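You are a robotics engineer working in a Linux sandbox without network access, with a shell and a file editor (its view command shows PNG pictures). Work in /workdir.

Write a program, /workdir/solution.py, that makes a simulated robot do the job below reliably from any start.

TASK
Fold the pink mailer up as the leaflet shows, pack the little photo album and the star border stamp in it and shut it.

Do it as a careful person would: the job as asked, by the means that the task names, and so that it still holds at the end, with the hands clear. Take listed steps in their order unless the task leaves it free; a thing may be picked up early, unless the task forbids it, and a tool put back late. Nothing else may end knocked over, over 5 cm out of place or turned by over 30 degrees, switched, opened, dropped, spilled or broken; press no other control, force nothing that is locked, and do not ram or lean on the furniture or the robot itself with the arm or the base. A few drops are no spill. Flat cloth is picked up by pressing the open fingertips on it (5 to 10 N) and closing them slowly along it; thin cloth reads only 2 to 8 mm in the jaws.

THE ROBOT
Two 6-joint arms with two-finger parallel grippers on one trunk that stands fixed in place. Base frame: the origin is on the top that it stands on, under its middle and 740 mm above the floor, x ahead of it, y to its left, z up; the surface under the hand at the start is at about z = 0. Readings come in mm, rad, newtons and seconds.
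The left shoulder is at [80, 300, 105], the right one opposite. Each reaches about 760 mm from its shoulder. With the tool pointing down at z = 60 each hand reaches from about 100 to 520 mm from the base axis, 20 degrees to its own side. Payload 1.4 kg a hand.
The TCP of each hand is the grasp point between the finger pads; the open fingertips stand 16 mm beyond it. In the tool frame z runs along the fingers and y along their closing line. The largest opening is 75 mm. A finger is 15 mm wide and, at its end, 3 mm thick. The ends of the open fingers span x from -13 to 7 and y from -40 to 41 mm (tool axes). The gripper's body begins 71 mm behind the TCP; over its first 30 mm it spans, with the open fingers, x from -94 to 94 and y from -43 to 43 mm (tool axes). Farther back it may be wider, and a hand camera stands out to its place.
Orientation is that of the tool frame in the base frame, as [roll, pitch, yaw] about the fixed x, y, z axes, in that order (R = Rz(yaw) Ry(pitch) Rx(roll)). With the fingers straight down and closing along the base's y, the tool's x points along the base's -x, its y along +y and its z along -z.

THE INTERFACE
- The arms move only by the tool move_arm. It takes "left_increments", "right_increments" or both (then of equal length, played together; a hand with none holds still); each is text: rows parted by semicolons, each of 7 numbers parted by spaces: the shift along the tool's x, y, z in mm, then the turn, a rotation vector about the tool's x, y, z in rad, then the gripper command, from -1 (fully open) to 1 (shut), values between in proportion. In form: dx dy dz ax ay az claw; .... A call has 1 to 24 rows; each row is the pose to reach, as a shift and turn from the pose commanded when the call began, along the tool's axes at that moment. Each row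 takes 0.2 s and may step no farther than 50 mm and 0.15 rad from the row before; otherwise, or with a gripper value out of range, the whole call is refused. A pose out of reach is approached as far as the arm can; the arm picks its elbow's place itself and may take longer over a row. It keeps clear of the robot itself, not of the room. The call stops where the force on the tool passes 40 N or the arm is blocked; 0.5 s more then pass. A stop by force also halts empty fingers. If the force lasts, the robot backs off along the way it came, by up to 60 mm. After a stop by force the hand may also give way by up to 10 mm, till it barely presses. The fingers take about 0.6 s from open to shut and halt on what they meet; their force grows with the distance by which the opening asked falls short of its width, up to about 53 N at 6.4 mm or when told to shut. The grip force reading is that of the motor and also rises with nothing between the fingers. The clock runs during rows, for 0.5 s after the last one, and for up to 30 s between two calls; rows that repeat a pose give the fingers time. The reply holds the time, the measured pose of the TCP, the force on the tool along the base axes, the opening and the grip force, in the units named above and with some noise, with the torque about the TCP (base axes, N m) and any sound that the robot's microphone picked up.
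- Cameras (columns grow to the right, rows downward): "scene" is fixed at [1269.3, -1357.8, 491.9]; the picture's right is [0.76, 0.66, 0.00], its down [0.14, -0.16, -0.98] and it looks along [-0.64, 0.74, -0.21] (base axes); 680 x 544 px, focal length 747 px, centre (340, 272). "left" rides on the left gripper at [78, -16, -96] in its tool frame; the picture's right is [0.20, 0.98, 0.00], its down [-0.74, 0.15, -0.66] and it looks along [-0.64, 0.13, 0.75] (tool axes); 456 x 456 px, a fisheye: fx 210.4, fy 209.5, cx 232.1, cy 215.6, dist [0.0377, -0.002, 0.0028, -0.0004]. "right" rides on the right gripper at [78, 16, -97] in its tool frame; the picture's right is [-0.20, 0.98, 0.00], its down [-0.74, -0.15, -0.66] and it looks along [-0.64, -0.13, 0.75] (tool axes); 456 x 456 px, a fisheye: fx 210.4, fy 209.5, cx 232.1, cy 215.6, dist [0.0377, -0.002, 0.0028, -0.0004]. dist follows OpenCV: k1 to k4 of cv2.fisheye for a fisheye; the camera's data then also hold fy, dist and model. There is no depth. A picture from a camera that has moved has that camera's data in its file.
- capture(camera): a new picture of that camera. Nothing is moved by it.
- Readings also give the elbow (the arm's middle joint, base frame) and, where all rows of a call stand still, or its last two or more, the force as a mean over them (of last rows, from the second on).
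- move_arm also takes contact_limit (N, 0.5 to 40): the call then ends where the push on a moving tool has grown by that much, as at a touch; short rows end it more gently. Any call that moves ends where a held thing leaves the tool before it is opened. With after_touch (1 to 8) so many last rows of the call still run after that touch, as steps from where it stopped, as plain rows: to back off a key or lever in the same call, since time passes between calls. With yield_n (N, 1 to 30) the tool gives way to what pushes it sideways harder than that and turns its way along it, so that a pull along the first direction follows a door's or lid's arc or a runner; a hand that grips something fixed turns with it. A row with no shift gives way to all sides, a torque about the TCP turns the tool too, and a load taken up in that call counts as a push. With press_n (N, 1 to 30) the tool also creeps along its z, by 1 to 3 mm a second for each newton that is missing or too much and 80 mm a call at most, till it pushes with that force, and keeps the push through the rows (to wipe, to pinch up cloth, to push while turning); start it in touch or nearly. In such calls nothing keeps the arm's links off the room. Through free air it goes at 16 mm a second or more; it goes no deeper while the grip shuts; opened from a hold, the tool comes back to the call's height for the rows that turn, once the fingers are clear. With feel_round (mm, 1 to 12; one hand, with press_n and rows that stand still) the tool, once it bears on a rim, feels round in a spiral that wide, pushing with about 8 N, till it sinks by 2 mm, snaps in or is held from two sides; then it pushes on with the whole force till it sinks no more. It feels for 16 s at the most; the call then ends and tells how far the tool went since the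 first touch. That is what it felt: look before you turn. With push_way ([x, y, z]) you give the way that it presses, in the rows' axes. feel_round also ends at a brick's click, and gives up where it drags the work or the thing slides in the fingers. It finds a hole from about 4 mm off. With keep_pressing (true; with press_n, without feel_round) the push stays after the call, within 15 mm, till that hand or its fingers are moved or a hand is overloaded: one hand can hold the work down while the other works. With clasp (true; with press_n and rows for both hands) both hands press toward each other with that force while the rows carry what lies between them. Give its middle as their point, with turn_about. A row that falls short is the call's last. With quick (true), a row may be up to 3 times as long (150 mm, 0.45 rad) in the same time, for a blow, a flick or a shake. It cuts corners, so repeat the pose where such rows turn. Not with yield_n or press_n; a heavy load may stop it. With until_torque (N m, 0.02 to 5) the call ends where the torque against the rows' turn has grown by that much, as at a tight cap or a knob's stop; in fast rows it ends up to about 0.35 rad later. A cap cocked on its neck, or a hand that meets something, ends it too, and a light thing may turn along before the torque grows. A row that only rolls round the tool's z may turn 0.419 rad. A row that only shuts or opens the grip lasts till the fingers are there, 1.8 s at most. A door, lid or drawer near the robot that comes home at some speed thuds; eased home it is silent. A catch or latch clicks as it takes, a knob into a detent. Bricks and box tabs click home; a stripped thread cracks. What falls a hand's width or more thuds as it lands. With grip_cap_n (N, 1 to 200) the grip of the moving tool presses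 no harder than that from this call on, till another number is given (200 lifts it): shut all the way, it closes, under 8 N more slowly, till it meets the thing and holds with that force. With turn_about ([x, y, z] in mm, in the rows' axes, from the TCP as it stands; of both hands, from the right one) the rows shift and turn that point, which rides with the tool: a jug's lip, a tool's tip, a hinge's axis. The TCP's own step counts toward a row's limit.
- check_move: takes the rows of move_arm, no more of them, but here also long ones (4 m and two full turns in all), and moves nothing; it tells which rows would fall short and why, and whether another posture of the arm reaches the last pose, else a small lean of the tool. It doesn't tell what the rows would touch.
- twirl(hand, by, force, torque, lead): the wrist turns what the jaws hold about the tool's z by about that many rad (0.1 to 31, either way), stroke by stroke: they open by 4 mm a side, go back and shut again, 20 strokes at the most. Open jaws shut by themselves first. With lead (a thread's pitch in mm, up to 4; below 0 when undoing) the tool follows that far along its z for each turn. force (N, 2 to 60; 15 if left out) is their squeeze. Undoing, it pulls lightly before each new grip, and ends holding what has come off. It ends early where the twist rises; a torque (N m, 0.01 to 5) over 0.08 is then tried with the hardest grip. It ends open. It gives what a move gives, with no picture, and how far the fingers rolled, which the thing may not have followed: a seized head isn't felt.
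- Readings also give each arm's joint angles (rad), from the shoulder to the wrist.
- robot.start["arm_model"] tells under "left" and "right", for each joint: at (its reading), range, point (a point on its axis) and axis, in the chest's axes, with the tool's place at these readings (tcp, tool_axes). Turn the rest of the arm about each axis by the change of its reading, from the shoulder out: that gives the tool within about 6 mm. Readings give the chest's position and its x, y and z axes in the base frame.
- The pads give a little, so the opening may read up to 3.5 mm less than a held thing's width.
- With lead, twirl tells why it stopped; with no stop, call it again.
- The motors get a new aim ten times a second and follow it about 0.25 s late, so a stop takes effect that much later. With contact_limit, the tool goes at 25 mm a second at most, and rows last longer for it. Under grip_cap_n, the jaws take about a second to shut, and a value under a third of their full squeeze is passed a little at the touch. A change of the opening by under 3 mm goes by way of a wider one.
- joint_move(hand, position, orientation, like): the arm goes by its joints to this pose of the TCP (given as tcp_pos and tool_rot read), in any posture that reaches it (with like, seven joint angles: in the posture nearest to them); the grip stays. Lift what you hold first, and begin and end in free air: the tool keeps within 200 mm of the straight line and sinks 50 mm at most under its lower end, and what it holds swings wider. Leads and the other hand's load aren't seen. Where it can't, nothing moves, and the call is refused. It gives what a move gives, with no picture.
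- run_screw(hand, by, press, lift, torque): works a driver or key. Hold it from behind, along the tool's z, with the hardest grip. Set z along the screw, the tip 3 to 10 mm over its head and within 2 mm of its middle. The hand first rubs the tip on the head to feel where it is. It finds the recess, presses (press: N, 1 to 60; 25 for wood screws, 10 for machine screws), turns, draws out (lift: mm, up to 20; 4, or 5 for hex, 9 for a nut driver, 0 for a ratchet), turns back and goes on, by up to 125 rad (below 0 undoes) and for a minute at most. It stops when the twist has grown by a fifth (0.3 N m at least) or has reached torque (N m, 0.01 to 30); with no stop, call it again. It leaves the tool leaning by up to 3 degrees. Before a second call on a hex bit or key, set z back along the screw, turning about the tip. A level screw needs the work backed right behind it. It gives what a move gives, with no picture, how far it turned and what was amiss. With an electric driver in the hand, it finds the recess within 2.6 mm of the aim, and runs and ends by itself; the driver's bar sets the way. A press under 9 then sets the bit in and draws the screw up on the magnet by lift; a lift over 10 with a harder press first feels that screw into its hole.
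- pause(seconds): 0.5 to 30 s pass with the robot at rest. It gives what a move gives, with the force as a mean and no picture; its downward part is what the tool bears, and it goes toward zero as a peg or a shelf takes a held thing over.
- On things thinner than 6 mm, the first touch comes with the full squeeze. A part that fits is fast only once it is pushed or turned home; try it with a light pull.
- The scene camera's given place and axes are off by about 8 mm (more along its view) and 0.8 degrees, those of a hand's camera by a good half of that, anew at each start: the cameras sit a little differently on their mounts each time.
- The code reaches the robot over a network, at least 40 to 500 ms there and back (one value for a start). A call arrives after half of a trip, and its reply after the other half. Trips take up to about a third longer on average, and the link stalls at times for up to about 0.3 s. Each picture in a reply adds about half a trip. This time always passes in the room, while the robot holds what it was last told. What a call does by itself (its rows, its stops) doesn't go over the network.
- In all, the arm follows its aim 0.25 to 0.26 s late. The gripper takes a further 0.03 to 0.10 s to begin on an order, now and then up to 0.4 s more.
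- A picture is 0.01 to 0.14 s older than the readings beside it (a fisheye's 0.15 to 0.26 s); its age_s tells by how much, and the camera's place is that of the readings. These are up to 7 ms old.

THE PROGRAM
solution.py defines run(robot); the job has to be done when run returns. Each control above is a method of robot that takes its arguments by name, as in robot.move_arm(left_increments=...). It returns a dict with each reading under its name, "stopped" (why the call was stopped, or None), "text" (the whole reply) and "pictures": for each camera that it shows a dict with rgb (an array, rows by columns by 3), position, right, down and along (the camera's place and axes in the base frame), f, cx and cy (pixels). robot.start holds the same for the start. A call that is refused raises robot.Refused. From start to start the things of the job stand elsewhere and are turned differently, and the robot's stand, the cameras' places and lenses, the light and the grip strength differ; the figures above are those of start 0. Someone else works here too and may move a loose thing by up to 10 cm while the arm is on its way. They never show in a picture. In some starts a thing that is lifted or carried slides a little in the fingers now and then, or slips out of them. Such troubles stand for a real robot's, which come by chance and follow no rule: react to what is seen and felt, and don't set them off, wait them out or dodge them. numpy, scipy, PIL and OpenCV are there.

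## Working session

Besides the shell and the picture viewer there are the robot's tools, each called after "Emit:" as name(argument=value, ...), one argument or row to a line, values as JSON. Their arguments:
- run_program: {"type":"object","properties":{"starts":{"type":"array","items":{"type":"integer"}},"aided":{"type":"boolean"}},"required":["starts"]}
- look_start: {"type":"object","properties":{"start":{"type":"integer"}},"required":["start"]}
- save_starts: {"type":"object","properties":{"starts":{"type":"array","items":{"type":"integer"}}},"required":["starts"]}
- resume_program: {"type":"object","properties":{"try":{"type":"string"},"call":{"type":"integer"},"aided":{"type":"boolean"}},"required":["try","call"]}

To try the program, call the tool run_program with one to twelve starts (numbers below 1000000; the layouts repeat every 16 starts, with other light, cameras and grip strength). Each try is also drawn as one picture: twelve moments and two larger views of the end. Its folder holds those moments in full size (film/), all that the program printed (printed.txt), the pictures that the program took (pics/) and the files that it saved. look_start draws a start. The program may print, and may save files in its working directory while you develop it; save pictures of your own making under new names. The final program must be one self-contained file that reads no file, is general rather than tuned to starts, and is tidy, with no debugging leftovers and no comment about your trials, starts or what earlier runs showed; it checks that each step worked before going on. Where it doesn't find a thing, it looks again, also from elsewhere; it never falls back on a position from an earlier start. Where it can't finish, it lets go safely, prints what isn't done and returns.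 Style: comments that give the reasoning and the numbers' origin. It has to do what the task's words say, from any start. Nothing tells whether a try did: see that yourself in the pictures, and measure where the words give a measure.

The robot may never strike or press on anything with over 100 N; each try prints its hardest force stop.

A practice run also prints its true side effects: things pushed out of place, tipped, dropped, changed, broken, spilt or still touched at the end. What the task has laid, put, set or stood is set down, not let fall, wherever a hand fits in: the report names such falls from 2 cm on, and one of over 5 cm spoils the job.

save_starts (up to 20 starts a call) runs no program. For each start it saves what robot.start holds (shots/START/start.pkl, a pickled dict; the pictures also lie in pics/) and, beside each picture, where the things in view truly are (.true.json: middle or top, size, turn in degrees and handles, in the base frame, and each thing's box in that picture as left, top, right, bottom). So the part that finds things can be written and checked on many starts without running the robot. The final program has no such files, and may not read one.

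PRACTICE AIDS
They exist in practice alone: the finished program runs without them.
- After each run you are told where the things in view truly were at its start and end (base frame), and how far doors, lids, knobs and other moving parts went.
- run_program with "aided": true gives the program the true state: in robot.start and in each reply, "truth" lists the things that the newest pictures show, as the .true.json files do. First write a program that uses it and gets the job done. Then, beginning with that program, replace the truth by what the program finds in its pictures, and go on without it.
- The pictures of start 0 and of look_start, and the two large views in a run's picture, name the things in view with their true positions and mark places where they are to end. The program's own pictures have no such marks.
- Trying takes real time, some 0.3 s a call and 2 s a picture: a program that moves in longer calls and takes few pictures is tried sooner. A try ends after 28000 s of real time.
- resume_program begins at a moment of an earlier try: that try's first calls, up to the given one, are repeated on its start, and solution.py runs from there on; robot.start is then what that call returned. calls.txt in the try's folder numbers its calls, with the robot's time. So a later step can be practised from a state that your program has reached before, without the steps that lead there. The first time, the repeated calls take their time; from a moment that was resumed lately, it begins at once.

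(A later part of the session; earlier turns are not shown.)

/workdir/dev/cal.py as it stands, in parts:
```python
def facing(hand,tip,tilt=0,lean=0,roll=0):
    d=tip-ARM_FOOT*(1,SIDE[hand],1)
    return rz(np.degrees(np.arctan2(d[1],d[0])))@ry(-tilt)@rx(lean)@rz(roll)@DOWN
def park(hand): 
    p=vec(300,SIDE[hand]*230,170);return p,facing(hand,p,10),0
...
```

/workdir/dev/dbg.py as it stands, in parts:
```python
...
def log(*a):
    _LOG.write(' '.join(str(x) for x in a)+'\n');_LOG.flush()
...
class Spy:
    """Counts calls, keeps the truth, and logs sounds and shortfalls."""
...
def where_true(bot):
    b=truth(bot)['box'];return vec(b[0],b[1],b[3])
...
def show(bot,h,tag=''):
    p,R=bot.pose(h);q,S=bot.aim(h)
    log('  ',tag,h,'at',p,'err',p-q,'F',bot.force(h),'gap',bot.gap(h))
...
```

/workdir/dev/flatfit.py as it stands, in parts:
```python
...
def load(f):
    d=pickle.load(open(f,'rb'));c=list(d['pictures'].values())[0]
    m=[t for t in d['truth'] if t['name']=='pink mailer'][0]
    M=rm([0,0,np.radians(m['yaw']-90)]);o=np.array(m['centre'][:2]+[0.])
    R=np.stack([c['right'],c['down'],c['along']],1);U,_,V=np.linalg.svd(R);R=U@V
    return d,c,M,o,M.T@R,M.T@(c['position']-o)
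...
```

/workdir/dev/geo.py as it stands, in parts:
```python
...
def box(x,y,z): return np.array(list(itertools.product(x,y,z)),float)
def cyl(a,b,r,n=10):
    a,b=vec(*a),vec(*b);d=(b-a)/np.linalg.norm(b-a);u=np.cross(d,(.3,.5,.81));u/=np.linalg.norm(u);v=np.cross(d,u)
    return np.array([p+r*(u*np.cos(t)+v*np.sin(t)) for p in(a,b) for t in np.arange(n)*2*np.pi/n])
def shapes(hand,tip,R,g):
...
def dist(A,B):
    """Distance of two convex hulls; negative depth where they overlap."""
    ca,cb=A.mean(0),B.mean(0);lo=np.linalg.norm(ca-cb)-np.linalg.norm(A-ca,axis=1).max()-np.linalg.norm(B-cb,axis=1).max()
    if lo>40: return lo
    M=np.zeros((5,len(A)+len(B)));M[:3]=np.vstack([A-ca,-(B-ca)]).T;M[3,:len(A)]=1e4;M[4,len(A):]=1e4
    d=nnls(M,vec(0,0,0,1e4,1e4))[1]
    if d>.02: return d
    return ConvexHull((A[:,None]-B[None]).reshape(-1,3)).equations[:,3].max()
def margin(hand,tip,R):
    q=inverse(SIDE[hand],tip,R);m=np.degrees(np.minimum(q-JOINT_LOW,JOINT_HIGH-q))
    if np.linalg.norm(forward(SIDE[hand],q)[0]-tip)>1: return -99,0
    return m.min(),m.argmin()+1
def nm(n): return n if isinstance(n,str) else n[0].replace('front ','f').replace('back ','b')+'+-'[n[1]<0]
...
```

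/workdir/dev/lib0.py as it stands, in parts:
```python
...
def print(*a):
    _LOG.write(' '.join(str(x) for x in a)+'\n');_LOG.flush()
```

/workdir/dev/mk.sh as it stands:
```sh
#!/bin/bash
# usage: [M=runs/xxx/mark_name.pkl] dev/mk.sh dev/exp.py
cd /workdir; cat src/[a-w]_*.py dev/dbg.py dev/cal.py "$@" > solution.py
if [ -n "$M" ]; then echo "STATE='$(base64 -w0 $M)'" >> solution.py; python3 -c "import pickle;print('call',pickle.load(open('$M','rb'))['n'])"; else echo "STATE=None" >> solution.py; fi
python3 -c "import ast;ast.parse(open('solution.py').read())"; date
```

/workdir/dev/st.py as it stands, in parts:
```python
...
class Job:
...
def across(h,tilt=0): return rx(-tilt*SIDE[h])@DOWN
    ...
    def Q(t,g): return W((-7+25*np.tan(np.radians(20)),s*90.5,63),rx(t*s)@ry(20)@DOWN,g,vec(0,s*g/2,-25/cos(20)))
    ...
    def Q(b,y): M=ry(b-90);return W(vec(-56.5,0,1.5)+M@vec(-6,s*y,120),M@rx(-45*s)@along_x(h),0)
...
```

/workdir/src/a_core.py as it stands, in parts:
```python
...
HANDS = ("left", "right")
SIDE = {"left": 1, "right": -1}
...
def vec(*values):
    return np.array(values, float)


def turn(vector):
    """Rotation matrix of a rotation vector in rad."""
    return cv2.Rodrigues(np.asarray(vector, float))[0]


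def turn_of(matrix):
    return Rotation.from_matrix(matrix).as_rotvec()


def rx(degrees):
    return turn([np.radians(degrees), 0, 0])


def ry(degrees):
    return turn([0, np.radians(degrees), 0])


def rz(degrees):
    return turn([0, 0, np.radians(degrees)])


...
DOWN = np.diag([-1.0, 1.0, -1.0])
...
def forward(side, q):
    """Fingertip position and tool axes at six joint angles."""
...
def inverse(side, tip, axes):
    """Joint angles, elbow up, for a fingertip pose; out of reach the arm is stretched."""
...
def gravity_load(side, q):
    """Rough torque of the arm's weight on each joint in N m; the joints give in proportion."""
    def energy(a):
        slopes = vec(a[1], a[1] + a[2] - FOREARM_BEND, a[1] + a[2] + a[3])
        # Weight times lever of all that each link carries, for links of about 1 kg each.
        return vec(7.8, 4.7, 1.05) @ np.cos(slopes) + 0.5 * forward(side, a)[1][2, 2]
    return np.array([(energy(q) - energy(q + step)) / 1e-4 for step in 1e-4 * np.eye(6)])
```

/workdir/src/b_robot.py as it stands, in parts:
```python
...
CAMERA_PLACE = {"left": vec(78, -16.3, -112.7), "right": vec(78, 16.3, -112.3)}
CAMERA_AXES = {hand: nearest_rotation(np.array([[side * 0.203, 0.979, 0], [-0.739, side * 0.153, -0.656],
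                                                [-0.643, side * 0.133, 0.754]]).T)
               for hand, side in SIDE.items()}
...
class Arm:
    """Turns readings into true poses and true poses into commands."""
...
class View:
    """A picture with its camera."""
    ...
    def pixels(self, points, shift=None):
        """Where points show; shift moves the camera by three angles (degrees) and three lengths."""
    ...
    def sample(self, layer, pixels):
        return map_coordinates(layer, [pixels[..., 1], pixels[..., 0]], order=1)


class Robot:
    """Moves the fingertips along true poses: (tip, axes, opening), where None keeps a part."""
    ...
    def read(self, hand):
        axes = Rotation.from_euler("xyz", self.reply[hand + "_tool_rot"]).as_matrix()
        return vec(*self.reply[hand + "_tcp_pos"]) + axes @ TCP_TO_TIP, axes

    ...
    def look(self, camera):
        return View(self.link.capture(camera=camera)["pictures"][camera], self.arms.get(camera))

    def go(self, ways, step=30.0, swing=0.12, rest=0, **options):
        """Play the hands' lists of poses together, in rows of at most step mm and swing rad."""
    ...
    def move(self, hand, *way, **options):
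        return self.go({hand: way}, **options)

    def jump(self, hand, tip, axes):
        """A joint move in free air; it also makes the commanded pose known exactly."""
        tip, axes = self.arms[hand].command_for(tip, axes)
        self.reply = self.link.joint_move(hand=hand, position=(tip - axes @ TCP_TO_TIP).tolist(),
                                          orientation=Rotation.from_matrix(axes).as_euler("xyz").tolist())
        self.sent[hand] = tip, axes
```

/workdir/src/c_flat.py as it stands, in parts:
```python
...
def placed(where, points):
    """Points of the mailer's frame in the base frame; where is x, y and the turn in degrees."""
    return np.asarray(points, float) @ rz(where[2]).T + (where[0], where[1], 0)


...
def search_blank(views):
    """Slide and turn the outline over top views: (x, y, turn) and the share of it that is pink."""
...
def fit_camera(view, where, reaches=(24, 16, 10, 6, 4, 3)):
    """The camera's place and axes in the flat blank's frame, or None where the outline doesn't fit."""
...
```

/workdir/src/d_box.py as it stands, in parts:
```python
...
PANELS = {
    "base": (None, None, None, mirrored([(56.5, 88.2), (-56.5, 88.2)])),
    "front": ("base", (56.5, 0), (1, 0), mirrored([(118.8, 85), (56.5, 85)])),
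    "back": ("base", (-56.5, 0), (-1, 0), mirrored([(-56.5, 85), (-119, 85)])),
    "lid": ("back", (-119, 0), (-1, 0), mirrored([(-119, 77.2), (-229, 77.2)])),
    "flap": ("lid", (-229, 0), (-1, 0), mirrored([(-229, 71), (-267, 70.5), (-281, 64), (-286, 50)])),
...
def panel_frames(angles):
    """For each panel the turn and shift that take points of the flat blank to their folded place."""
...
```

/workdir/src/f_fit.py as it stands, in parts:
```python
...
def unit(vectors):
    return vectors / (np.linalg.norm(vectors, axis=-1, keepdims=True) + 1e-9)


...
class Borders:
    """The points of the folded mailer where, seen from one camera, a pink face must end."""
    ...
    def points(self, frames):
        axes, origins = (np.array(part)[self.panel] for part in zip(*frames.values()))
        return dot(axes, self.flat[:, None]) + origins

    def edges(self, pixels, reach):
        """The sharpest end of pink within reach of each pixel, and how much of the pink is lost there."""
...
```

```bash
cd /workdir && cat > /tmp/gen.py <<'E'
exec(open('/workdir/dev/geo.py').read())
rng=np.random.default_rng(1);h='left';P=[];last=(vec(330,290,130),ry(-15)@rz(-45)@DOWN)
def ok(p,R):
    if margin(h,p,R)[0]<8: return False
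    S=shapes(h,p,R,0)
    if min(v[:,2].min() for v in S.values())<33: return False
    return min(dist(v,m) for a,v in S.items() if a not in('upper','fore') for m in(S['upper'],cyl((60,300,0),(60,300,130),45),cyl((-10,0,0),(-10,0,85),55,16),cyl((-10,0,80),(-110,0,500),20),box((-300,-60),(-600,600),(0,300)),box((-300,600),(520,600),(0,600)),box((0,600),(-600,-190),(0,600))))>35
while len(P)<44:
    p=rng.uniform((190,-60,35),(400,330,190));a=rng.uniform((-10,-35,-110),(55,25,15));R=ry(a[1])@rx(-a[0])@rz(a[2])@DOWN
    c=p+R@CAMERA_PLACE[h];d=unit(vec(260,0,0)-c)@R@CAMERA_AXES[h]
    if c[2]<110 or d[2]<.55 or d[1]>.15: continue
    tw=turn_of(R@last[1].T)
    if all(ok(last[0]+k*(p-last[0]),turn(k*tw)@last[1]) for k in(1,.75,.5,.25)): P.append(np.round(np.r_[p,a]).astype(int).tolist());last=p,R
print('POSES=',P)
E
python3 /tmp/gen.py > /tmp/e.py; cat >> /tmp/e.py <<'E'
def run(robot):
    bot=Robot(Spy(robot))
    for h in HANDS: bot.jump(h,*park(h)[:2])
    bot.go({h:[park(h)] for h in HANDS})
    w,sc=search_blank([bot.look(c) for c in('left','right','scene')]);log(w,sc,where_true(bot))
    def P(h,w,z): p=placed(w,(0,SIDE[h]*135,z));return p,facing(h,p,15),0
    bot.go({h:[P(h,w,90),P(h,w,18)] for h in HANDS})
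    bot.go({h:[P(h,w,18)] for h in HANDS},rest=10,press_n=6)
    for h in HANDS: show(bot,h)
    H=vec(285,0,0)
    bot.go({h:[P(h,w+k*(H-w),18) for k in(.25,.5,.75,1)] for h in HANDS},step=20,press_n=6)
    for h in HANDS: show(bot,h)
    bot.go({h:[P(h,H,100)] for h in HANDS})
    def rest(h): return vec(330,SIDE[h]*330,130),ry(-15)@rz(-45*SIDE[h])@DOWN
    for h in HANDS: show(bot,h);bot.jump(h,*rest(h))
    bot.look('scene');log(where_true(bot));D=[]
    for h in HANDS:
        s=SIDE[h]
        for x,y,z,a,b,c in POSES:
            bot.move(h,(vec(x,s*y,z),ry(b)@rx(-s*a)@rz(s*c)@DOWN,0),swing=.14,step=45,rest=1);v=bot.look(h)
            D.append((h,v.lens,{k:x for k,x in bot.reply.items() if k not in('pictures','truth')},bot.sent[h]))
        bot.jump(h,*rest(h))
    bot.look('scene');pickle.dump((D,bot.link.truth),open('cal.pkl','wb'))
E
dev/mk.sh /tmp/e.py
```

```text
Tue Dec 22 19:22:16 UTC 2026
```

Emit:
run_program(
  starts=[2,5,7],
  aided=true,
)

```text
start 2: the program ran to its end; ended at 230 s after 192 calls; force stops 0; side effects: none; picture: runs/044_start2/film.png
truly, at the start (base frame, mm): pink mailer middle [234.0, -24.0, 2.0], turned 107.0 degrees; little photo album middle [291.0, -365.0, 10.0], turned 150.0 degrees; pink mailer inside top [230.0, -25.0, 3.0], turned 107.0 degrees; star border stamp middle [289.0, 268.0, 11.0], turned 61.0 degrees; pink mailer left inner wall middle [290.0, -204.0, 2.0], turned to 0.0 degrees (shut 90.0, open 0.0); pink mailer left wall top middle [280.0, -171.0, 2.0], turned to 0.0 degrees (shut 90.0, open 0.0); pink mailer left front ear middle [349.0, -103.0, 2.0], turned to -0.0 degrees (shut 90.0, open 0.0); pink mailer left outer wall middle [270.0, -138.0, 2.0], turned to -0.0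 degrees (shut 90.0, open 0.0); pink mailer right front ear middle [283.0, 107.0, 2.0], turned to -0.0 degrees (shut 90.0, open 0.0); pink mailer left back ear middle [184.0, -155.0, 2.0], turned to 0.0 degrees (shut 90.0, open 0.0); pink mailer right inner wall middle [177.0, 157.0, 2.0], turned to 0.0 degrees (shut 90.0, open 0.0); pink mailer right wall top middle [187.0, 124.0, 2.0], turned to 0.0 degrees (shut 90.0, open 0.0); pink mailer right outer wall middle [198.0, 91.0, 2.0], turned to -0.0 degrees (shut 90.0, open 0.0); pink mailer front wall middle [317.0, 3.0, 2.0], turned to 0.0 degrees (shut 90.0, open 0.0); pink mailer left lid wing middle [97.0, -172.0, 2.0], turned to 0.0 degrees (shut 90.0, open 0.0); pink mailer back wall middle [150.0, -50.0, 2.0], turned to -0.0 degrees (shut 90.0, open 0.0)
truly, at the end (base frame, mm): pink mailer middle [245.0, -19.0, 2.0], turned 104.0 degrees; little photo album middle [291.0, -365.0, 10.0], turned 150.0 degrees; pink mailer inside top [241.0, -20.0, 3.0], turned 104.0 degrees; star border stamp middle [289.0, 268.0, 11.0], turned 61.0 degrees; pink mailer left inner wall middle [292.0, -203.0, 2.0], turned to -0.0 degrees (shut 90.0, open 0.0); pink mailer left wall top middle [284.0, -169.0, 2.0], turned to 0.2 degrees (shut 90.0, open 0.0); pink mailer left outer wall middle [275.0, -136.0, 2.0], turned to -0.0 degrees (shut 90.0, open 0.0); pink mailer right inner wall middle [198.0, 164.0, 2.0], turned to -0.0 degrees (shut 90.0, open 0.0); pink mailer right front ear middle [302.0, 109.0, 2.0], turned to 0.0 degrees (shut 90.0, open 0.0); pink mailer left front ear middle [356.0, -104.0, 2.0], turned to 0.0 degrees (shut 90.0, open 0.0); pink mailer left back ear middle [189.0, -147.0, 2.0], turned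 to 0.0 degrees (shut 90.0, open 0.0); pink mailer right wall top middle [207.0, 131.0, 2.0], turned to 0.4 degrees (shut 90.0, open 0.0); pink mailer right outer wall middle [215.0, 97.0, 2.0], turned to 0.0 degrees (shut 90.0, open 0.0); pink mailer left lid wing middle [101.0, -160.0, 2.0], turned to 0.0 degrees (shut 90.0, open 0.0); pink mailer right back ear middle [134.0, 66.0, 2.0], turned to 0.0 degrees (shut 90.0, open 0.0); pink mailer front wall middle [330.0, 2.0, 2.0], turned to 0.0 degrees (shut 90.0, open 0.0)
truly, parts that move: pink mailer left inner wall turns from 90 (shut) to 0 (open) degrees: 0 at the start, 0 to 0 on the way, -0 at the end; pink mailer left wall top turns from 90 (shut) to 0 (open) degrees: 0 at the start, 0 to 0.2 on the way, 0.2 at the end; pink mailer left front ear turns from 90 (shut) to 0 (open) degrees: -0 at the start, -0 to -0 on the way, 0 at the end; pink mailer left outer wall turns from 90 (shut) to 0 (open) degrees: -0 at the start, -0 to -0 on the way, -0 at the end; pink mailer right front ear turns from 90 (shut) to 0 (open) degrees: -0 at the start, -0 to -0 on the way, 0 at the end; pink mailer left back ear turns from 90 (shut) to 0 (open) degrees: 0 at the start, 0 to 0 on the way, 0 at the end; pink mailer right inner wall turns from 90 (shut) to 0 (open) degrees: 0 at the start, 0 to 0 on the way, -0 at the end; pink mailer right wall top turns from 90 (shut) to 0 (open) degrees: 0 at the start, 0 to 0.4 on the way, 0.4 at the end

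start 5: the program crashed; ended at 8 s after 7 calls; force stops 0; side effects: none; picture: runs/044_start5/film.png
truly, at the start (base frame, mm): pink mailer middle [170.0, 29.0, 2.0], turned 101.0 degrees; little photo album middle [253.0, -409.0, 10.0], turned 131.0 degrees; pink mailer inside top [167.0, 28.0, 3.0], turned 101.0 degrees; star border stamp middle [274.0, 353.0, 11.0], turned -29.0 degrees; pink mailer right front ear middle [235.0, 153.0, 2.0], turned to -0.0 degrees (shut 90.0, open 0.0); pink mailer right inner wall middle [135.0, 215.0, 2.0], turned to 0.0 degrees (shut 90.0, open 0.0); pink mailer right wall top middle [141.0, 181.0, 2.0], turned to 0.0 degrees (shut 90.0, open 0.0); pink mailer front wall middle [257.0, 45.0, 2.0], turned to 0.0 degrees (shut 90.0, open 0.0); pink mailer right outer wall middle [148.0, 147.0, 2.0], turned to -0.0 degrees (shut 90.0, open 0.0); pink mailer left inner wall middle [206.0, -157.0, 2.0], turned to 0.0 degrees (shut 90.0, open 0.0); pink mailer left wall top middle [200.0, -123.0, 2.0], turned to 0.0 degrees (shut 90.0, open 0.0); pink mailer right back ear middle [65.0, 121.0, 2.0], turned to 0.0 degrees (shut 90.0, open 0.0); pink mailer left front ear middle [276.0, -63.0, 2.0], turned to -0.0 degrees (shut 90.0, open 0.0); pink mailer left outer wall middle [193.0, -89.0, 2.0], turned to -0.0 degrees (shut 90.0, open 0.0); pink mailer left back ear middle [106.0, -95.0, 2.0], turned to 0.0 degrees (shut 90.0, open 0.0); pink mailer back wall middle [84.0, 12.0, 2.0], turned to -0.0 degrees (shut 90.0, open 0.0)
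truly, at the end (base frame, mm): pink mailer middle [170.0, 29.0, 2.0], turned 101.0 degrees; little photo album middle [253.0, -409.0, 10.0], turned 131.0 degrees; pink mailer inside top [167.0, 28.0, 3.0], turned 101.0 degrees; star border stamp middle [274.0, 353.0, 11.0], turned -29.0 degrees; pink mailer left wall top middle [200.0, -123.0, 2.0], turned to 0.0 degrees (shut 90.0, open 0.0); pink mailer left inner wall middle [206.0, -157.0, 2.0], turned to 0.0 degrees (shut 90.0, open 0.0); pink mailer left outer wall middle [193.0, -89.0, 2.0], turned to -0.0 degrees (shut 90.0, open 0.0); pink mailer right wall top middle [141.0, 181.0, 2.0], turned to 0.0 degrees (shut 90.0, open 0.0); pink mailer right outer wall middle [148.0, 147.0, 2.0], turned to -0.0 degrees (shut 90.0, open 0.0); pink mailer right inner wall middle [135.0, 215.0, 2.0], turned to 0.0 degrees (shut 90.0, open 0.0); pink mailer right front ear middle [235.0, 153.0, 2.0], turned to -0.0 degrees (shut 90.0, open 0.0); pink mailer left front ear middle [276.0, -63.0, 2.0], turned to -0.0 degrees (shut 90.0, open 0.0); pink mailer left back ear middle [106.0, -95.0, 2.0], turned to 0.0 degrees (shut 90.0, open 0.0); pink mailer right back ear middle [65.0, 121.0, 2.0], turned to 0.0 degrees (shut 90.0, open 0.0); pink mailer front wall middle [257.0, 45.0, 2.0], turned to 0.0 degrees (shut 90.0, open 0.0); pink mailer back wall middle [84.0, 12.0, 2.0], turned to -0.0 degrees (shut 90.0, open 0.0)
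truly, parts that move: pink mailer right front ear turns from 90 (shut) to 0 (open) degrees: -0 at the start, -0 to -0 on the way, -0 at the end; pink mailer right inner wall turns from 90 (shut) to 0 (open) degrees: 0 at the start, 0 to 0 on the way, 0 at the end; pink mailer right wall top turns from 90 (shut) to 0 (open) degrees: 0 at the start, 0 to 0 on the way, 0 at the end; pink mailer front wall turns from 90 (shut) to 0 (open) degrees: 0 at the start, 0 to 0 on the way, 0 at the end; pink mailer right outer wall turns from 90 (shut) to 0 (open) degrees: -0 at the start, -0 to -0 on the way, -0 at the end; pink mailer left inner wall turns from 90 (shut) to 0 (open) degrees: 0 at the start, 0 to 0 on the way, 0 at the end; pink mailer left wall top turns from 90 (shut) to 0 (open) degrees: 0 at the start, 0 to 0 on the way, 0 at the end; pink mailer right back ear turns from 90 (shut) to 0 (open) degrees: 0 at the start, 0 to 0 on the way, 0 at the end
Traceback (most recent call last):
  File "solution.py", line 784, in run
    bot.go({h:[P(h,w,90),P(h,w,18)] for h in HANDS})
    ~~~~~~^^^^^^^^^^^^^^^^^^^^^^^^^^^^^^^^^^^^^^^^^^
  File "solution.py", line 244, in go
    done = self.play({hand: own[:24] for hand, own in rows.items()}, options)
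  File "solution.py", line 733, in _play2
    if not ok and 'contact_limit' not in options: raise Failed('cut short')
                                                  ^^^^^^^^^^^^^^^^^^^^^^^^^
<run_path>.Failed: cut short

start 7: the program crashed; ended at 9 s after 7 calls; force stops 0; side effects: none; picture: runs/044_start7/film.png
truly, at the start (base frame, mm): pink mailer middle [187.0, 49.0, 2.0], turned 111.0 degrees; little photo album middle [185.0, -390.0, 10.0], turned -99.0 degrees; pink mailer inside top [183.0, 47.0, 3.0], turned 111.0 degrees; star border stamp middle [189.0, 399.0, 11.0], turned -89.0 degrees; pink mailer right inner wall middle [118.0, 225.0, 2.0], turned to 0.0 degrees (shut 90.0, open 0.0); pink mailer left inner wall middle [256.0, -127.0, 2.0], turned to 0.0 degrees (shut 90.0, open 0.0); pink mailer right front ear middle [227.0, 183.0, 2.0], turned to -0.0 degrees (shut 90.0, open 0.0); pink mailer right wall top middle [130.0, 193.0, 2.0], turned to 0.0 degrees (shut 90.0, open 0.0); pink mailer left wall top middle [243.0, -95.0, 2.0], turned to 0.0 degrees (shut 90.0, open 0.0); pink mailer right outer wall middle [143.0, 161.0, 2.0], turned to -0.0 degrees (shut 90.0, open 0.0); pink mailer left outer wall middle [231.0, -63.0, 2.0], turned to -0.0 degrees (shut 90.0, open 0.0); pink mailer left back ear middle [146.0, -85.0, 2.0], turned to 0.0 degrees (shut 90.0, open 0.0); pink mailer left lid wing middle [61.0, -108.0, 2.0], turned to 0.0 degrees (shut 90.0, open 0.0); pink mailer right back ear middle [66.0, 120.0, 2.0], turned to 0.0 degrees (shut 90.0, open 0.0); pink mailer left front ear middle [308.0, -22.0, 2.0], turned to -0.0 degrees (shut 90.0, open 0.0); pink mailer front wall middle [268.0,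 81.0, 2.0], turned to 0.0 degrees (shut 90.0, open 0.0)
truly, at the end (base frame, mm): pink mailer middle [187.0, 49.0, 2.0], turned 111.0 degrees; little photo album middle [185.0, -390.0, 10.0], turned -99.0 degrees; pink mailer inside top [183.0, 47.0, 3.0], turned 111.0 degrees; star border stamp middle [189.0, 399.0, 11.0], turned -89.0 degrees; pink mailer left wall top middle [243.0, -95.0, 2.0], turned to 0.0 degrees (shut 90.0, open 0.0); pink mailer left outer wall middle [231.0, -63.0, 2.0], turned to -0.0 degrees (shut 90.0, open 0.0); pink mailer left inner wall middle [256.0, -127.0, 2.0], turned to 0.0 degrees (shut 90.0, open 0.0); pink mailer right wall top middle [130.0, 193.0, 2.0], turned to 0.0 degrees (shut 90.0, open 0.0); pink mailer right outer wall middle [143.0, 161.0, 2.0], turned to -0.0 degrees (shut 90.0, open 0.0); pink mailer left back ear middle [146.0, -85.0, 2.0], turned to 0.0 degrees (shut 90.0, open 0.0); pink mailer right inner wall middle [118.0, 225.0, 2.0], turned to 0.0 degrees (shut 90.0, open 0.0); pink mailer right back ear middle [66.0, 120.0, 2.0], turned to 0.0 degrees (shut 90.0, open 0.0); pink mailer left front ear middle [308.0, -22.0, 2.0], turned to -0.0 degrees (shut 90.0, open 0.0); pink mailer right front ear middle [227.0, 183.0, 2.0], turned to -0.0 degrees (shut 90.0, open 0.0); pink mailer back wall middle [105.0, 17.0, 2.0], turned to -0.0 degrees (shut 90.0, open 0.0); pink mailer left lid wing middle [61.0, -108.0, 2.0], turned to 0.0 degrees (shut 90.0, open 0.0)
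truly, parts that move: pink mailer right inner wall turns from 90 (shut) to 0 (open) degrees: 0 at the start, 0 to 0 on the way, 0 at the end; pink mailer left inner wall turns from 90 (shut) to 0 (open) degrees: 0 at the start, 0 to 0 on the way, 0 at the end; pink mailer right front ear turns from 90 (shut) to 0 (open) degrees: -0 at the start, -0 to -0 on the way, -0 at the end; pink mailer right wall top turns from 90 (shut) to 0 (open) degrees: 0 at the start, 0 to 0 on the way, 0 at the end; pink mailer left wall top turns from 90 (shut) to 0 (open) degrees: 0 at the start, 0 to 0 on the way, 0 at the end; pink mailer right outer wall turns from 90 (shut) to 0 (open) degrees: -0 at the start, -0 to -0 on the way, -0 at the end; pink mailer left outer wall turns from 90 (shut) to 0 (open) degrees: -0 at the start, -0 to -0 on the way, -0 at the end; pink mailer left back ear turns from 90 (shut) to 0 (open) degrees: 0 at the start, 0 to 0 on the way, 0 at the end
Traceback (most recent call last):
  File "solution.py", line 784, in run
    bot.go({h:[P(h,w,90),P(h,w,18)] for h in HANDS})
    ~~~~~~^^^^^^^^^^^^^^^^^^^^^^^^^^^^^^^^^^^^^^^^^^
  File "solution.py", line 244, in go
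    done = self.play({hand: own[:24] for hand, own in rows.items()}, options)
  File "solution.py", line 733, in _play2
    if not ok and 'contact_limit' not in options: raise Failed('cut short')
                                                  ^^^^^^^^^^^^^^^^^^^^^^^^^
<run_path>.Failed: cut short
```

```bash
cd /workdir; for d in $(ls -d runs/* | tail -3); do echo $d; cut -c1-200 $d/log.txt; tail -3 $d/printed.txt; ls -la --time-style=full-iso $d/cal.pkl; done
```

```text
runs/044_start2
[230. -15.  18.] 0.7126874 [234. -24.  17.]
    left at [190.2 111.9   5. ] err [  1.9  -1.5 -13. ] F [-1.1  1.4  3.4] gap 0.0
    right at [ 275.  -140.5    4. ] err [  3.3   2.9 -14. ] F [-0.6  0.4  6. ] gap 0.1
    left at [283.4 132.2   3.9] err [ -1.6  -2.8 -14.1] F [-1.6  1.5  0.2] gap 0.0
    right at [ 280.8 -137.3    4.2] err [ -4.2  -2.3 -13.8] F [-3.8 -2.3  4.7] gap 0.1
    left at [286.4 132.7  84.8] err [  1.4  -2.3 -15.2] F [-0.4 -0.8 -1.4] gap 0.0
    right at [ 286.  -131.6   84.5] err [  1.    3.4 -15.5] F [ 0.   0.  -1.1] gap 0.1
[245. -19.  14.]
-rw-r--r-- 1 agent agent 55110994 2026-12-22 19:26:44.730269236 +0000 runs/044_start2/cal.pkl
runs/044_start5
[185.  20.  12.] 0.6853471 [170.  29.  11.]
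   [7] left hand out of reach, approached as far as the arm can: row 9 (row 9: the arm would meet the robot's body; short by 19.0 mm and 0.0 rad)
    if not ok and 'contact_limit' not in options: raise Failed('cut short')
                                                  ^^^^^^^^^^^^^^^^^^^^^^^^^
<run_path>.Failed: cut short
runs/044_start7
[175.  45.  21.] 0.67819726 [187.  49.  21.]
   [7] left hand out of reach, approached as far as the arm can: row 8 (row 8: the arm would meet the robot's body; short by 22.0 mm and 0.0 rad)
    if not ok and 'contact_limit' not in options: raise Failed('cut short')
                                                  ^^^^^^^^^^^^^^^^^^^^^^^^^
<run_path>.Failed: cut shortls: cannot access 'runs/044_start5/cal.pkl': No such file or directory
ls: cannot access 'runs/044_start7/cal.pkl': No such file or directory
```

```bash
cd /workdir && cat > dev/an1.py <<'E'
exec(open('/workdir/dev/data.py').read())
D,tr=pickle.load(open('runs/044_start2/cal.pkl','rb'))
print([ (t['name'][12:],t['pivot'],t['axis']) for t in tr if 'inner' in t['name']])
w=vec(245,-19,14.3);S=[]
for h,lens,rp,sent in D:
    v=View(lens,Arm(h));f=fit_camera(v,w)
    if f: S.append(dict(h=h,read=v.read,cam=f,q=inverse(SIDE[h],*v.read),qr=vec(*rp[h+'_joint angles'])[[0,1,3,4,5,6]],qs=inverse(SIDE[h],*sent),lens=lens))
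    else: print('nofit')
pickle.dump(S,open('/tmp/S.pkl','wb'))
print(np.degrees(np.std([s['q']-s['qr'] for s in S],0)).round(2).tolist(),np.degrees(np.std([s['q']-s['qs'] for s in S],0)).round(2).tolist())
E
python3 dev/an1.py; cat > dev/an2.py <<'E'
exec(open('/workdir/dev/data.py').read())
S=pickle.load(open('/tmp/S.pkl','rb'));w=vec(245,-19,14.3)
np.set_printoptions(precision=2)
for h in HANDS:
    s=SIDE[h];Z=[z for z in S if z['h']==h];Q=np.array([z['q'] for z in Z]);G=np.array([gravity_load(s,q) for q in Q])
    dirn=np.sign(np.diff(Q,axis=0,prepend=Q[:1]))
    print(h,np.degrees(Q.min(0)).round(),np.degrees(Q.max(0)).round())
    F=dict(off=(np.ones_like(Q),3),give=(G,.5),gain=(Q-Q.mean(0),3),quad=((Q-Q.mean(0))**2,3),dirn=(dirn,1),gsign=(np.tanh(G/.05),1))
    for names in(('off','give'),('off','give','gain'),('off','give','dirn'),('off','give','gsign'),('off','give','gain','quad'),('off','give','gain','quad','dirn','gsign')):
        def res(x):
            E=sum(F[n][0]*x[6+6*i:12+6*i] for i,n in enumerate(names));o=[]
            for z,q in zip(Z,Q+np.radians(E)):
                p,R=forward(s,q);T=rz(w[2])@z['cam'][1]@(turn(np.radians(x[:3]))@CAMERA_AXES[h]).T
                o.append(np.r_[placed(w,z['cam'][0])-T@(CAMERA_PLACE[h]+x[3:6])-p,np.degrees(turn_of(T@R.T))])
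            return np.array(o)
        sp=np.r_[[.5]*3,[5]*3,np.repeat([F[n][1] for n in names],6)]
        x=least_squares(lambda x:np.r_[(res(x)/(1,1,1,.3,.3,.3)).ravel(),x/sp],sp*0,loss='soft_l1').x
        print(names,'mad',1.48*np.median(abs(res(x)),0),'cam',x[:6])
        if len(names) in(2,6) or names[-1]=='gain':
            for i,n in enumerate(names): print('     ',n,x[6+6*i:12+6*i])
E
python3 dev/an2.py
```

```text
[('left inner wall', [285.0, -173.0, 2.0], [-0.97, -0.25, 0.0]), ('right inner wall', [206.0, 134.0, 2.0], [0.97, 0.25, 0.0])]
[0.12, 0.16, 0.23, 0.13, 0.07, 0.11] [0.28, 0.35, 0.46, 0.43, 0.37, 0.41]
left [  -8.  -40.   48.   27.   35. -100.] [ 63.  42. 144.  80. 111.  62.]
('off', 'give') mad [0.95 1.96 1.83 0.44 0.3  0.26] cam [-0.41 -0.15  0.01  5.28 -5.8  -4.84]
      off [ 1.1  -0.86  0.33 -1.36  1.98  2.84]
      give [-0.    0.12  0.06  0.47  0.51  0.  ]
('off', 'give', 'gain') mad [1.29 1.43 1.57 0.38 0.35 0.25] cam [-0.33 -0.15  0.01  4.78 -5.58 -4.8 ]
      off [ 1.13 -2.23  1.71 -1.59  2.12  2.86]
      give [-0.    0.4  -0.18  0.86  0.06 -0.  ]
      gain [ 0.36 -2.11 -0.16  0.26 -0.09 -0.07]
('off', 'give', 'dirn') mad [0.99 1.9  1.78 0.41 0.33 0.26] cam [-0.42 -0.15  0.01  5.28 -5.8  -4.89]
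('off', 'give', 'gsign') mad [1.11 2.   1.73 0.41 0.3  0.22] cam [-0.38 -0.21  0.01  5.2  -5.75 -4.87]
('off', 'give', 'gain', 'quad') mad [1.07 1.62 1.45 0.38 0.33 0.2 ] cam [-0.3  -0.19  0.01  4.77 -5.47 -4.92]
('off', 'give', 'gain', 'quad', 'dirn', 'gsign') mad [1.23 1.61 1.4  0.31 0.33 0.22] cam [-0.29 -0.2   0.01  4.84 -5.51 -4.73]
      off [ 1.12 -1.98  1.65 -1.49  2.05  2.9 ]
      give [-0.    0.4  -0.22  0.63 -0.02 -0.  ]
      gain [ 0.53 -2.16 -0.22  0.04  0.27 -0.17]
      quad [ 0.37 -0.74  0.39 -0.84 -0.01  0.  ]
      dirn [-0.08  0.04  0.04  0.   -0.05  0.07]
      gsign [-0.   -0.19  0.16  0.12  0.23  0.  ]
right [  -8.  -41.   50.   27.   35. -100.] [ 64.  41. 145.  79. 111.  63.]
('off', 'give') mad [1.43 1.36 1.8  0.31 0.33 0.22] cam [ 0.08  0.17  0.02  3.63  1.55 -9.67]
      off [-0.02 -0.7  -1.8  -0.95 -0.73  1.72]
      give [-0.    0.14  0.47 -0.05 -0.09  0.  ]
('off', 'give', 'gain') mad [1.23 1.36 1.71 0.24 0.35 0.22] cam [ 0.01  0.19  0.03  3.03  1.26 -9.37]
      off [-0.02 -2.16 -0.29 -1.1  -0.69  1.72]
      give [ 0.    0.43  0.2   0.27  0.05 -0.  ]
      gain [ 0.59 -2.07  0.04  0.35  0.32  0.04]
('off', 'give', 'dirn') mad [1.3  1.29 1.76 0.27 0.35 0.21] cam [ 0.07  0.16  0.02  3.57  1.46 -9.47]
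('off', 'give', 'gsign') mad [1.52 1.42 1.74 0.26 0.34 0.2 ] cam [ 0.07  0.14  0.02  3.54  1.55 -9.67]
('off', 'give', 'gain', 'quad') mad [1.33 1.36 1.71 0.26 0.38 0.19] cam [-0.01  0.16  0.03  3.01  1.22 -9.36]
('off', 'give', 'gain', 'quad', 'dirn', 'gsign') mad [1.31 1.2  1.67 0.29 0.36 0.19] cam [-0.02  0.15  0.03  2.95  1.21 -9.29]
      off [-0.01 -1.87 -0.19 -1.11 -0.84  1.77]
      give [ 0.    0.41  0.18  0.21 -0.    0.  ]
      gain [ 0.67 -1.95  0.    0.34  0.81  0.03]
      quad [-0.01 -0.21 -0.03  0.22  0.27 -0.08]
      dirn [-0.03  0.05  0.03 -0.01 -0.06 -0.  ]
      gsign [-0.   -0.18 -0.02  0.05  0.26  0.  ]
```

```bash
cd /workdir && cat > dev/an3.py <<'E'
exec(open('/workdir/dev/data.py').read())
S=pickle.load(open('/tmp/S.pkl','rb'));w=vec(245,-19,14.3)
np.set_printoptions(precision=2);fr=panel_frames({})
for z in S:
    v=z['v']=View(z['lens'],Arm(z['h']));v.place,v.axes=placed(w,z['cam'][0]),rz(w[2])@z['cam'][1]
    b=Borders(v,w,{});found,lost=b.edges(b.pixels,3);ok=(lost>.35)&(v.sample(v.votes,found+5*b.ways)<-.9)
    z.update(P=placed(w,b.points(fr))[ok],found=found[ok],ways=b.ways[ok],flat=b.flat[ok],ac=b.across[ok])
    z['r']=dot(b.pixels[ok]-found[ok],b.ways[ok]);z['mm']=1/np.linalg.norm(v.pixels(z['P']+b.across[ok]@rz(w[2]).T)-b.pixels[ok],axis=1)
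print('pnp mad',1.48*np.median(abs(np.concatenate([z['r'] for z in S]))))
ALL=[]
for h in HANDS:
    s=SIDE[h];Z=[z for z in S if z['h']==h];Q=np.array([z['q'] for z in Z]);G=np.array([gravity_load(s,q) for q in Q]);L=dict(Z[0]['lens'])
    F=dict(off=(np.ones_like(Q),3),give=(G,.5),gain=(Q-Q.mean(0),3),dirn=(np.sign(np.diff(Q,axis=0,prepend=Q[:1])),1),gsign=(np.tanh(G/.05),1))
    for names,lens in((('off','give'),0),(('off','give'),1),(('off','give','gain'),1),(('off','give','gain','dirn','gsign'),1)):
        def res(x):
            E=sum(F[n][0]*x[13+6*i:19+6*i] for i,n in enumerate(names));o=[]
            for z,q in zip(Z,Q+np.radians(E)):
                p,R=forward(s,q);v=z['v'];v.lens={**L,'f':L['f']*(1+x[6]/100),'fy':L['fy']*(1+x[6]/100),'cx':L['cx']+x[7],'cy':L['cy']+x[8]}
                v.place,v.axes=p+R@(CAMERA_PLACE[h]+x[3:6])+x[10:13],R@turn(np.radians(x[:3]))@CAMERA_AXES[h]
                o.append(dot(v.pixels(z['P'])-z['found'],z['ways'])+x[9])
            return o
        sp=np.r_[[.5]*3,[5]*3,[3*lens+1e-4]*7,np.repeat([F[n][1] for n in names],6)]
        x=least_squares(lambda x:np.r_[np.concatenate(res(x)),3*x/sp],sp*0,max_nfev=6,x_scale=sp).x
        x=least_squares(lambda x:np.r_[np.concatenate(res(x)),3*x/sp],x,loss='soft_l1',f_scale=.5,max_nfev=12,x_scale=sp).x
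        r=res(x);print(h,names,'mad %.2f'%(1.48*np.median(abs(np.concatenate(r)))),'cam',x[:6],'f,cx,cy,bias',x[6:10],'base',x[10:13])
        for i,n in enumerate(names): print('     ',n,x[13+6*i:19+6*i])
    ALL+=[np.c_[z['flat'],e*z['mm'],z['mm']] for z,e in zip(Z,r)]
A=np.vstack(ALL);A=A[A[:,4]<1]
for n in PANELS:
    o=[]
    for c,sd,out in zip(*SIDES[n]):
        t=(A[:,:3]-c)@sd/(sd@sd);m=(abs((A[:,:3]-c)@out)<.1)&(t>0)&(t<1)
        if m.sum()>25: o.append('%d,%d:%+.1f'%(*(c+sd/2)[:2],-np.median(A[m,3])))
    if o: print(nm(n),*o,end=' | ')
E
python3 dev/an3.py
```

```text
pnp mad 0.2093938792001649
left ('off', 'give') mad 0.83 cam [-0.4  -0.03  0.    4.6  -5.62 -5.48] f,cx,cy,bias [-0. -0.  0.  0.] base [-0. -0.  0.]
      off [ 0.99 -0.34  0.67 -1.41  1.72  2.86]
      give [-0.    0.08 -0.03  0.44  0.79  0.  ]
left ('off', 'give') mad 0.75 cam [ 0.08 -0.44  0.    3.66 -5.83 -5.15] f,cx,cy,bias [-0.27 -2.17  1.62  0.1 ] base [-3.54  0.17  1.22]
      off [ 0.65  0.17 -0.41 -1.56  1.81  2.31]
      give [0.   0.06 0.14 0.26 0.34 0.  ]
left ('off', 'give', 'gain') mad 0.74 cam [ 0.19 -0.41  0.    3.43 -6.31 -5.57] f,cx,cy,bias [-0.33 -2.89  1.43  0.12] base [-3.59  0.11  0.11]
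      off [ 0.63 -0.7   0.07 -1.39  1.37  2.2 ]
      give [ 0.    0.26  0.01  0.2   3.31 -0.  ]
      gain [ 0.   -1.45  0.02 -0.04  1.37  0.03]
left ('off', 'give', 'gain', 'dirn', 'gsign') mad 0.64 cam [ 0.24 -0.59  0.    3.08 -5.98 -4.09] f,cx,cy,bias [-0.52 -2.95  2.05  0.13] base [-4.3   0.31  1.48]
      off [ 0.58 -0.53  0.36 -1.6   1.82  2.17]
      give [-0.    0.23 -0.04  0.44 -0.75 -0.  ]
      gain [ 0.13 -1.22  0.08  0.09  0.01 -0.08]
      dirn [-0.07  0.04  0.03  0.   -0.05  0.08]
      gsign [ 0.   -0.04  0.03  0.06  0.24  0.  ]
right ('off', 'give') mad 0.93 cam [ 0.07  0.32  0.    2.82  1.09 -8.82] f,cx,cy,bias [ 0.  0.  0. -0.] base [-0. -0.  0.]
      off [-0.31 -0.48 -0.88 -0.75 -1.22  1.6 ]
      give [0.   0.13 0.23 0.25 0.57 0.  ]
right ('off', 'give') mad 0.82 cam [ 0.17 -0.18  0.02  3.43 -0.02 -7.14] f,cx,cy,bias [ 0.52 -0.85  2.2   0.05] base [-2.62 -2.31  3.84]
      off [-0.38  0.2  -2.25 -0.84 -1.22  1.59]
      give [-0.    0.09  0.44  0.15  1.13  0.  ]
right ('off', 'give', 'gain') mad 0.79 cam [ 0.07 -0.27  0.01  3.09  0.15 -7.4 ] f,cx,cy,bias [ 0.35 -0.32  2.47  0.08] base [-2.15 -1.5   1.6 ]
      off [-0.42 -0.1  -2.2  -0.25 -1.52  1.52]
      give [-0.    0.13  0.37 -0.02  3.51  0.  ]
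      gain [ 0.24 -0.12  0.05 -0.27  1.1   0.04]
right ('off', 'give', 'gain', 'dirn', 'gsign') mad 0.73 cam [-0.04 -0.43  0.02  2.82 -0.01 -6.45] f,cx,cy,bias [ 0.25 -0.01  2.82  0.06] base [-2.87 -1.7   3.17]
      off [-0.41  0.17 -2.04 -0.57 -1.05  1.49]
      give [-0.    0.07  0.38  0.01  0.01 -0.  ]
      gain [ 0.31  0.08  0.   -0.29 -0.06 -0.1 ]
      dirn [-0.03  0.06  0.02  0.03 -0.06  0.13]
      gsign [-0.    0.02 -0.06  0.09  0.17  0.  ]
front 118,0:-0.1 | fear+ 116,98:-0.2 108,124:+0.3 81,137:+0.6 | bear+ -81,137:+0.6 -108,124:+0.4 -116,98:+0.4 | outer+ 58,119:+0.0 -58,119:-0.2 | inner+ 52,189:-0.0 0,220:-0.5 -52,189:-0.3 | wing+ -125,86:+0.8 -134,102:+0.8 -146,114:+0.6 | fear- 81,-137:+0.7 108,-124:-0.7 | bear- -116,-98:+0.2 -108,-124:+0.0 -81,-137:+0.6 | outer- -58,-119:-0.3 58,-119:-0.2 | inner- -52,-189:-0.5 0,-220:-0.2 52,-189:-0.5 | wing- -161,-125:+0.2 -146,-114:+0.7 -134,-102:+0.7 -125,-86:+0.8 | 
```

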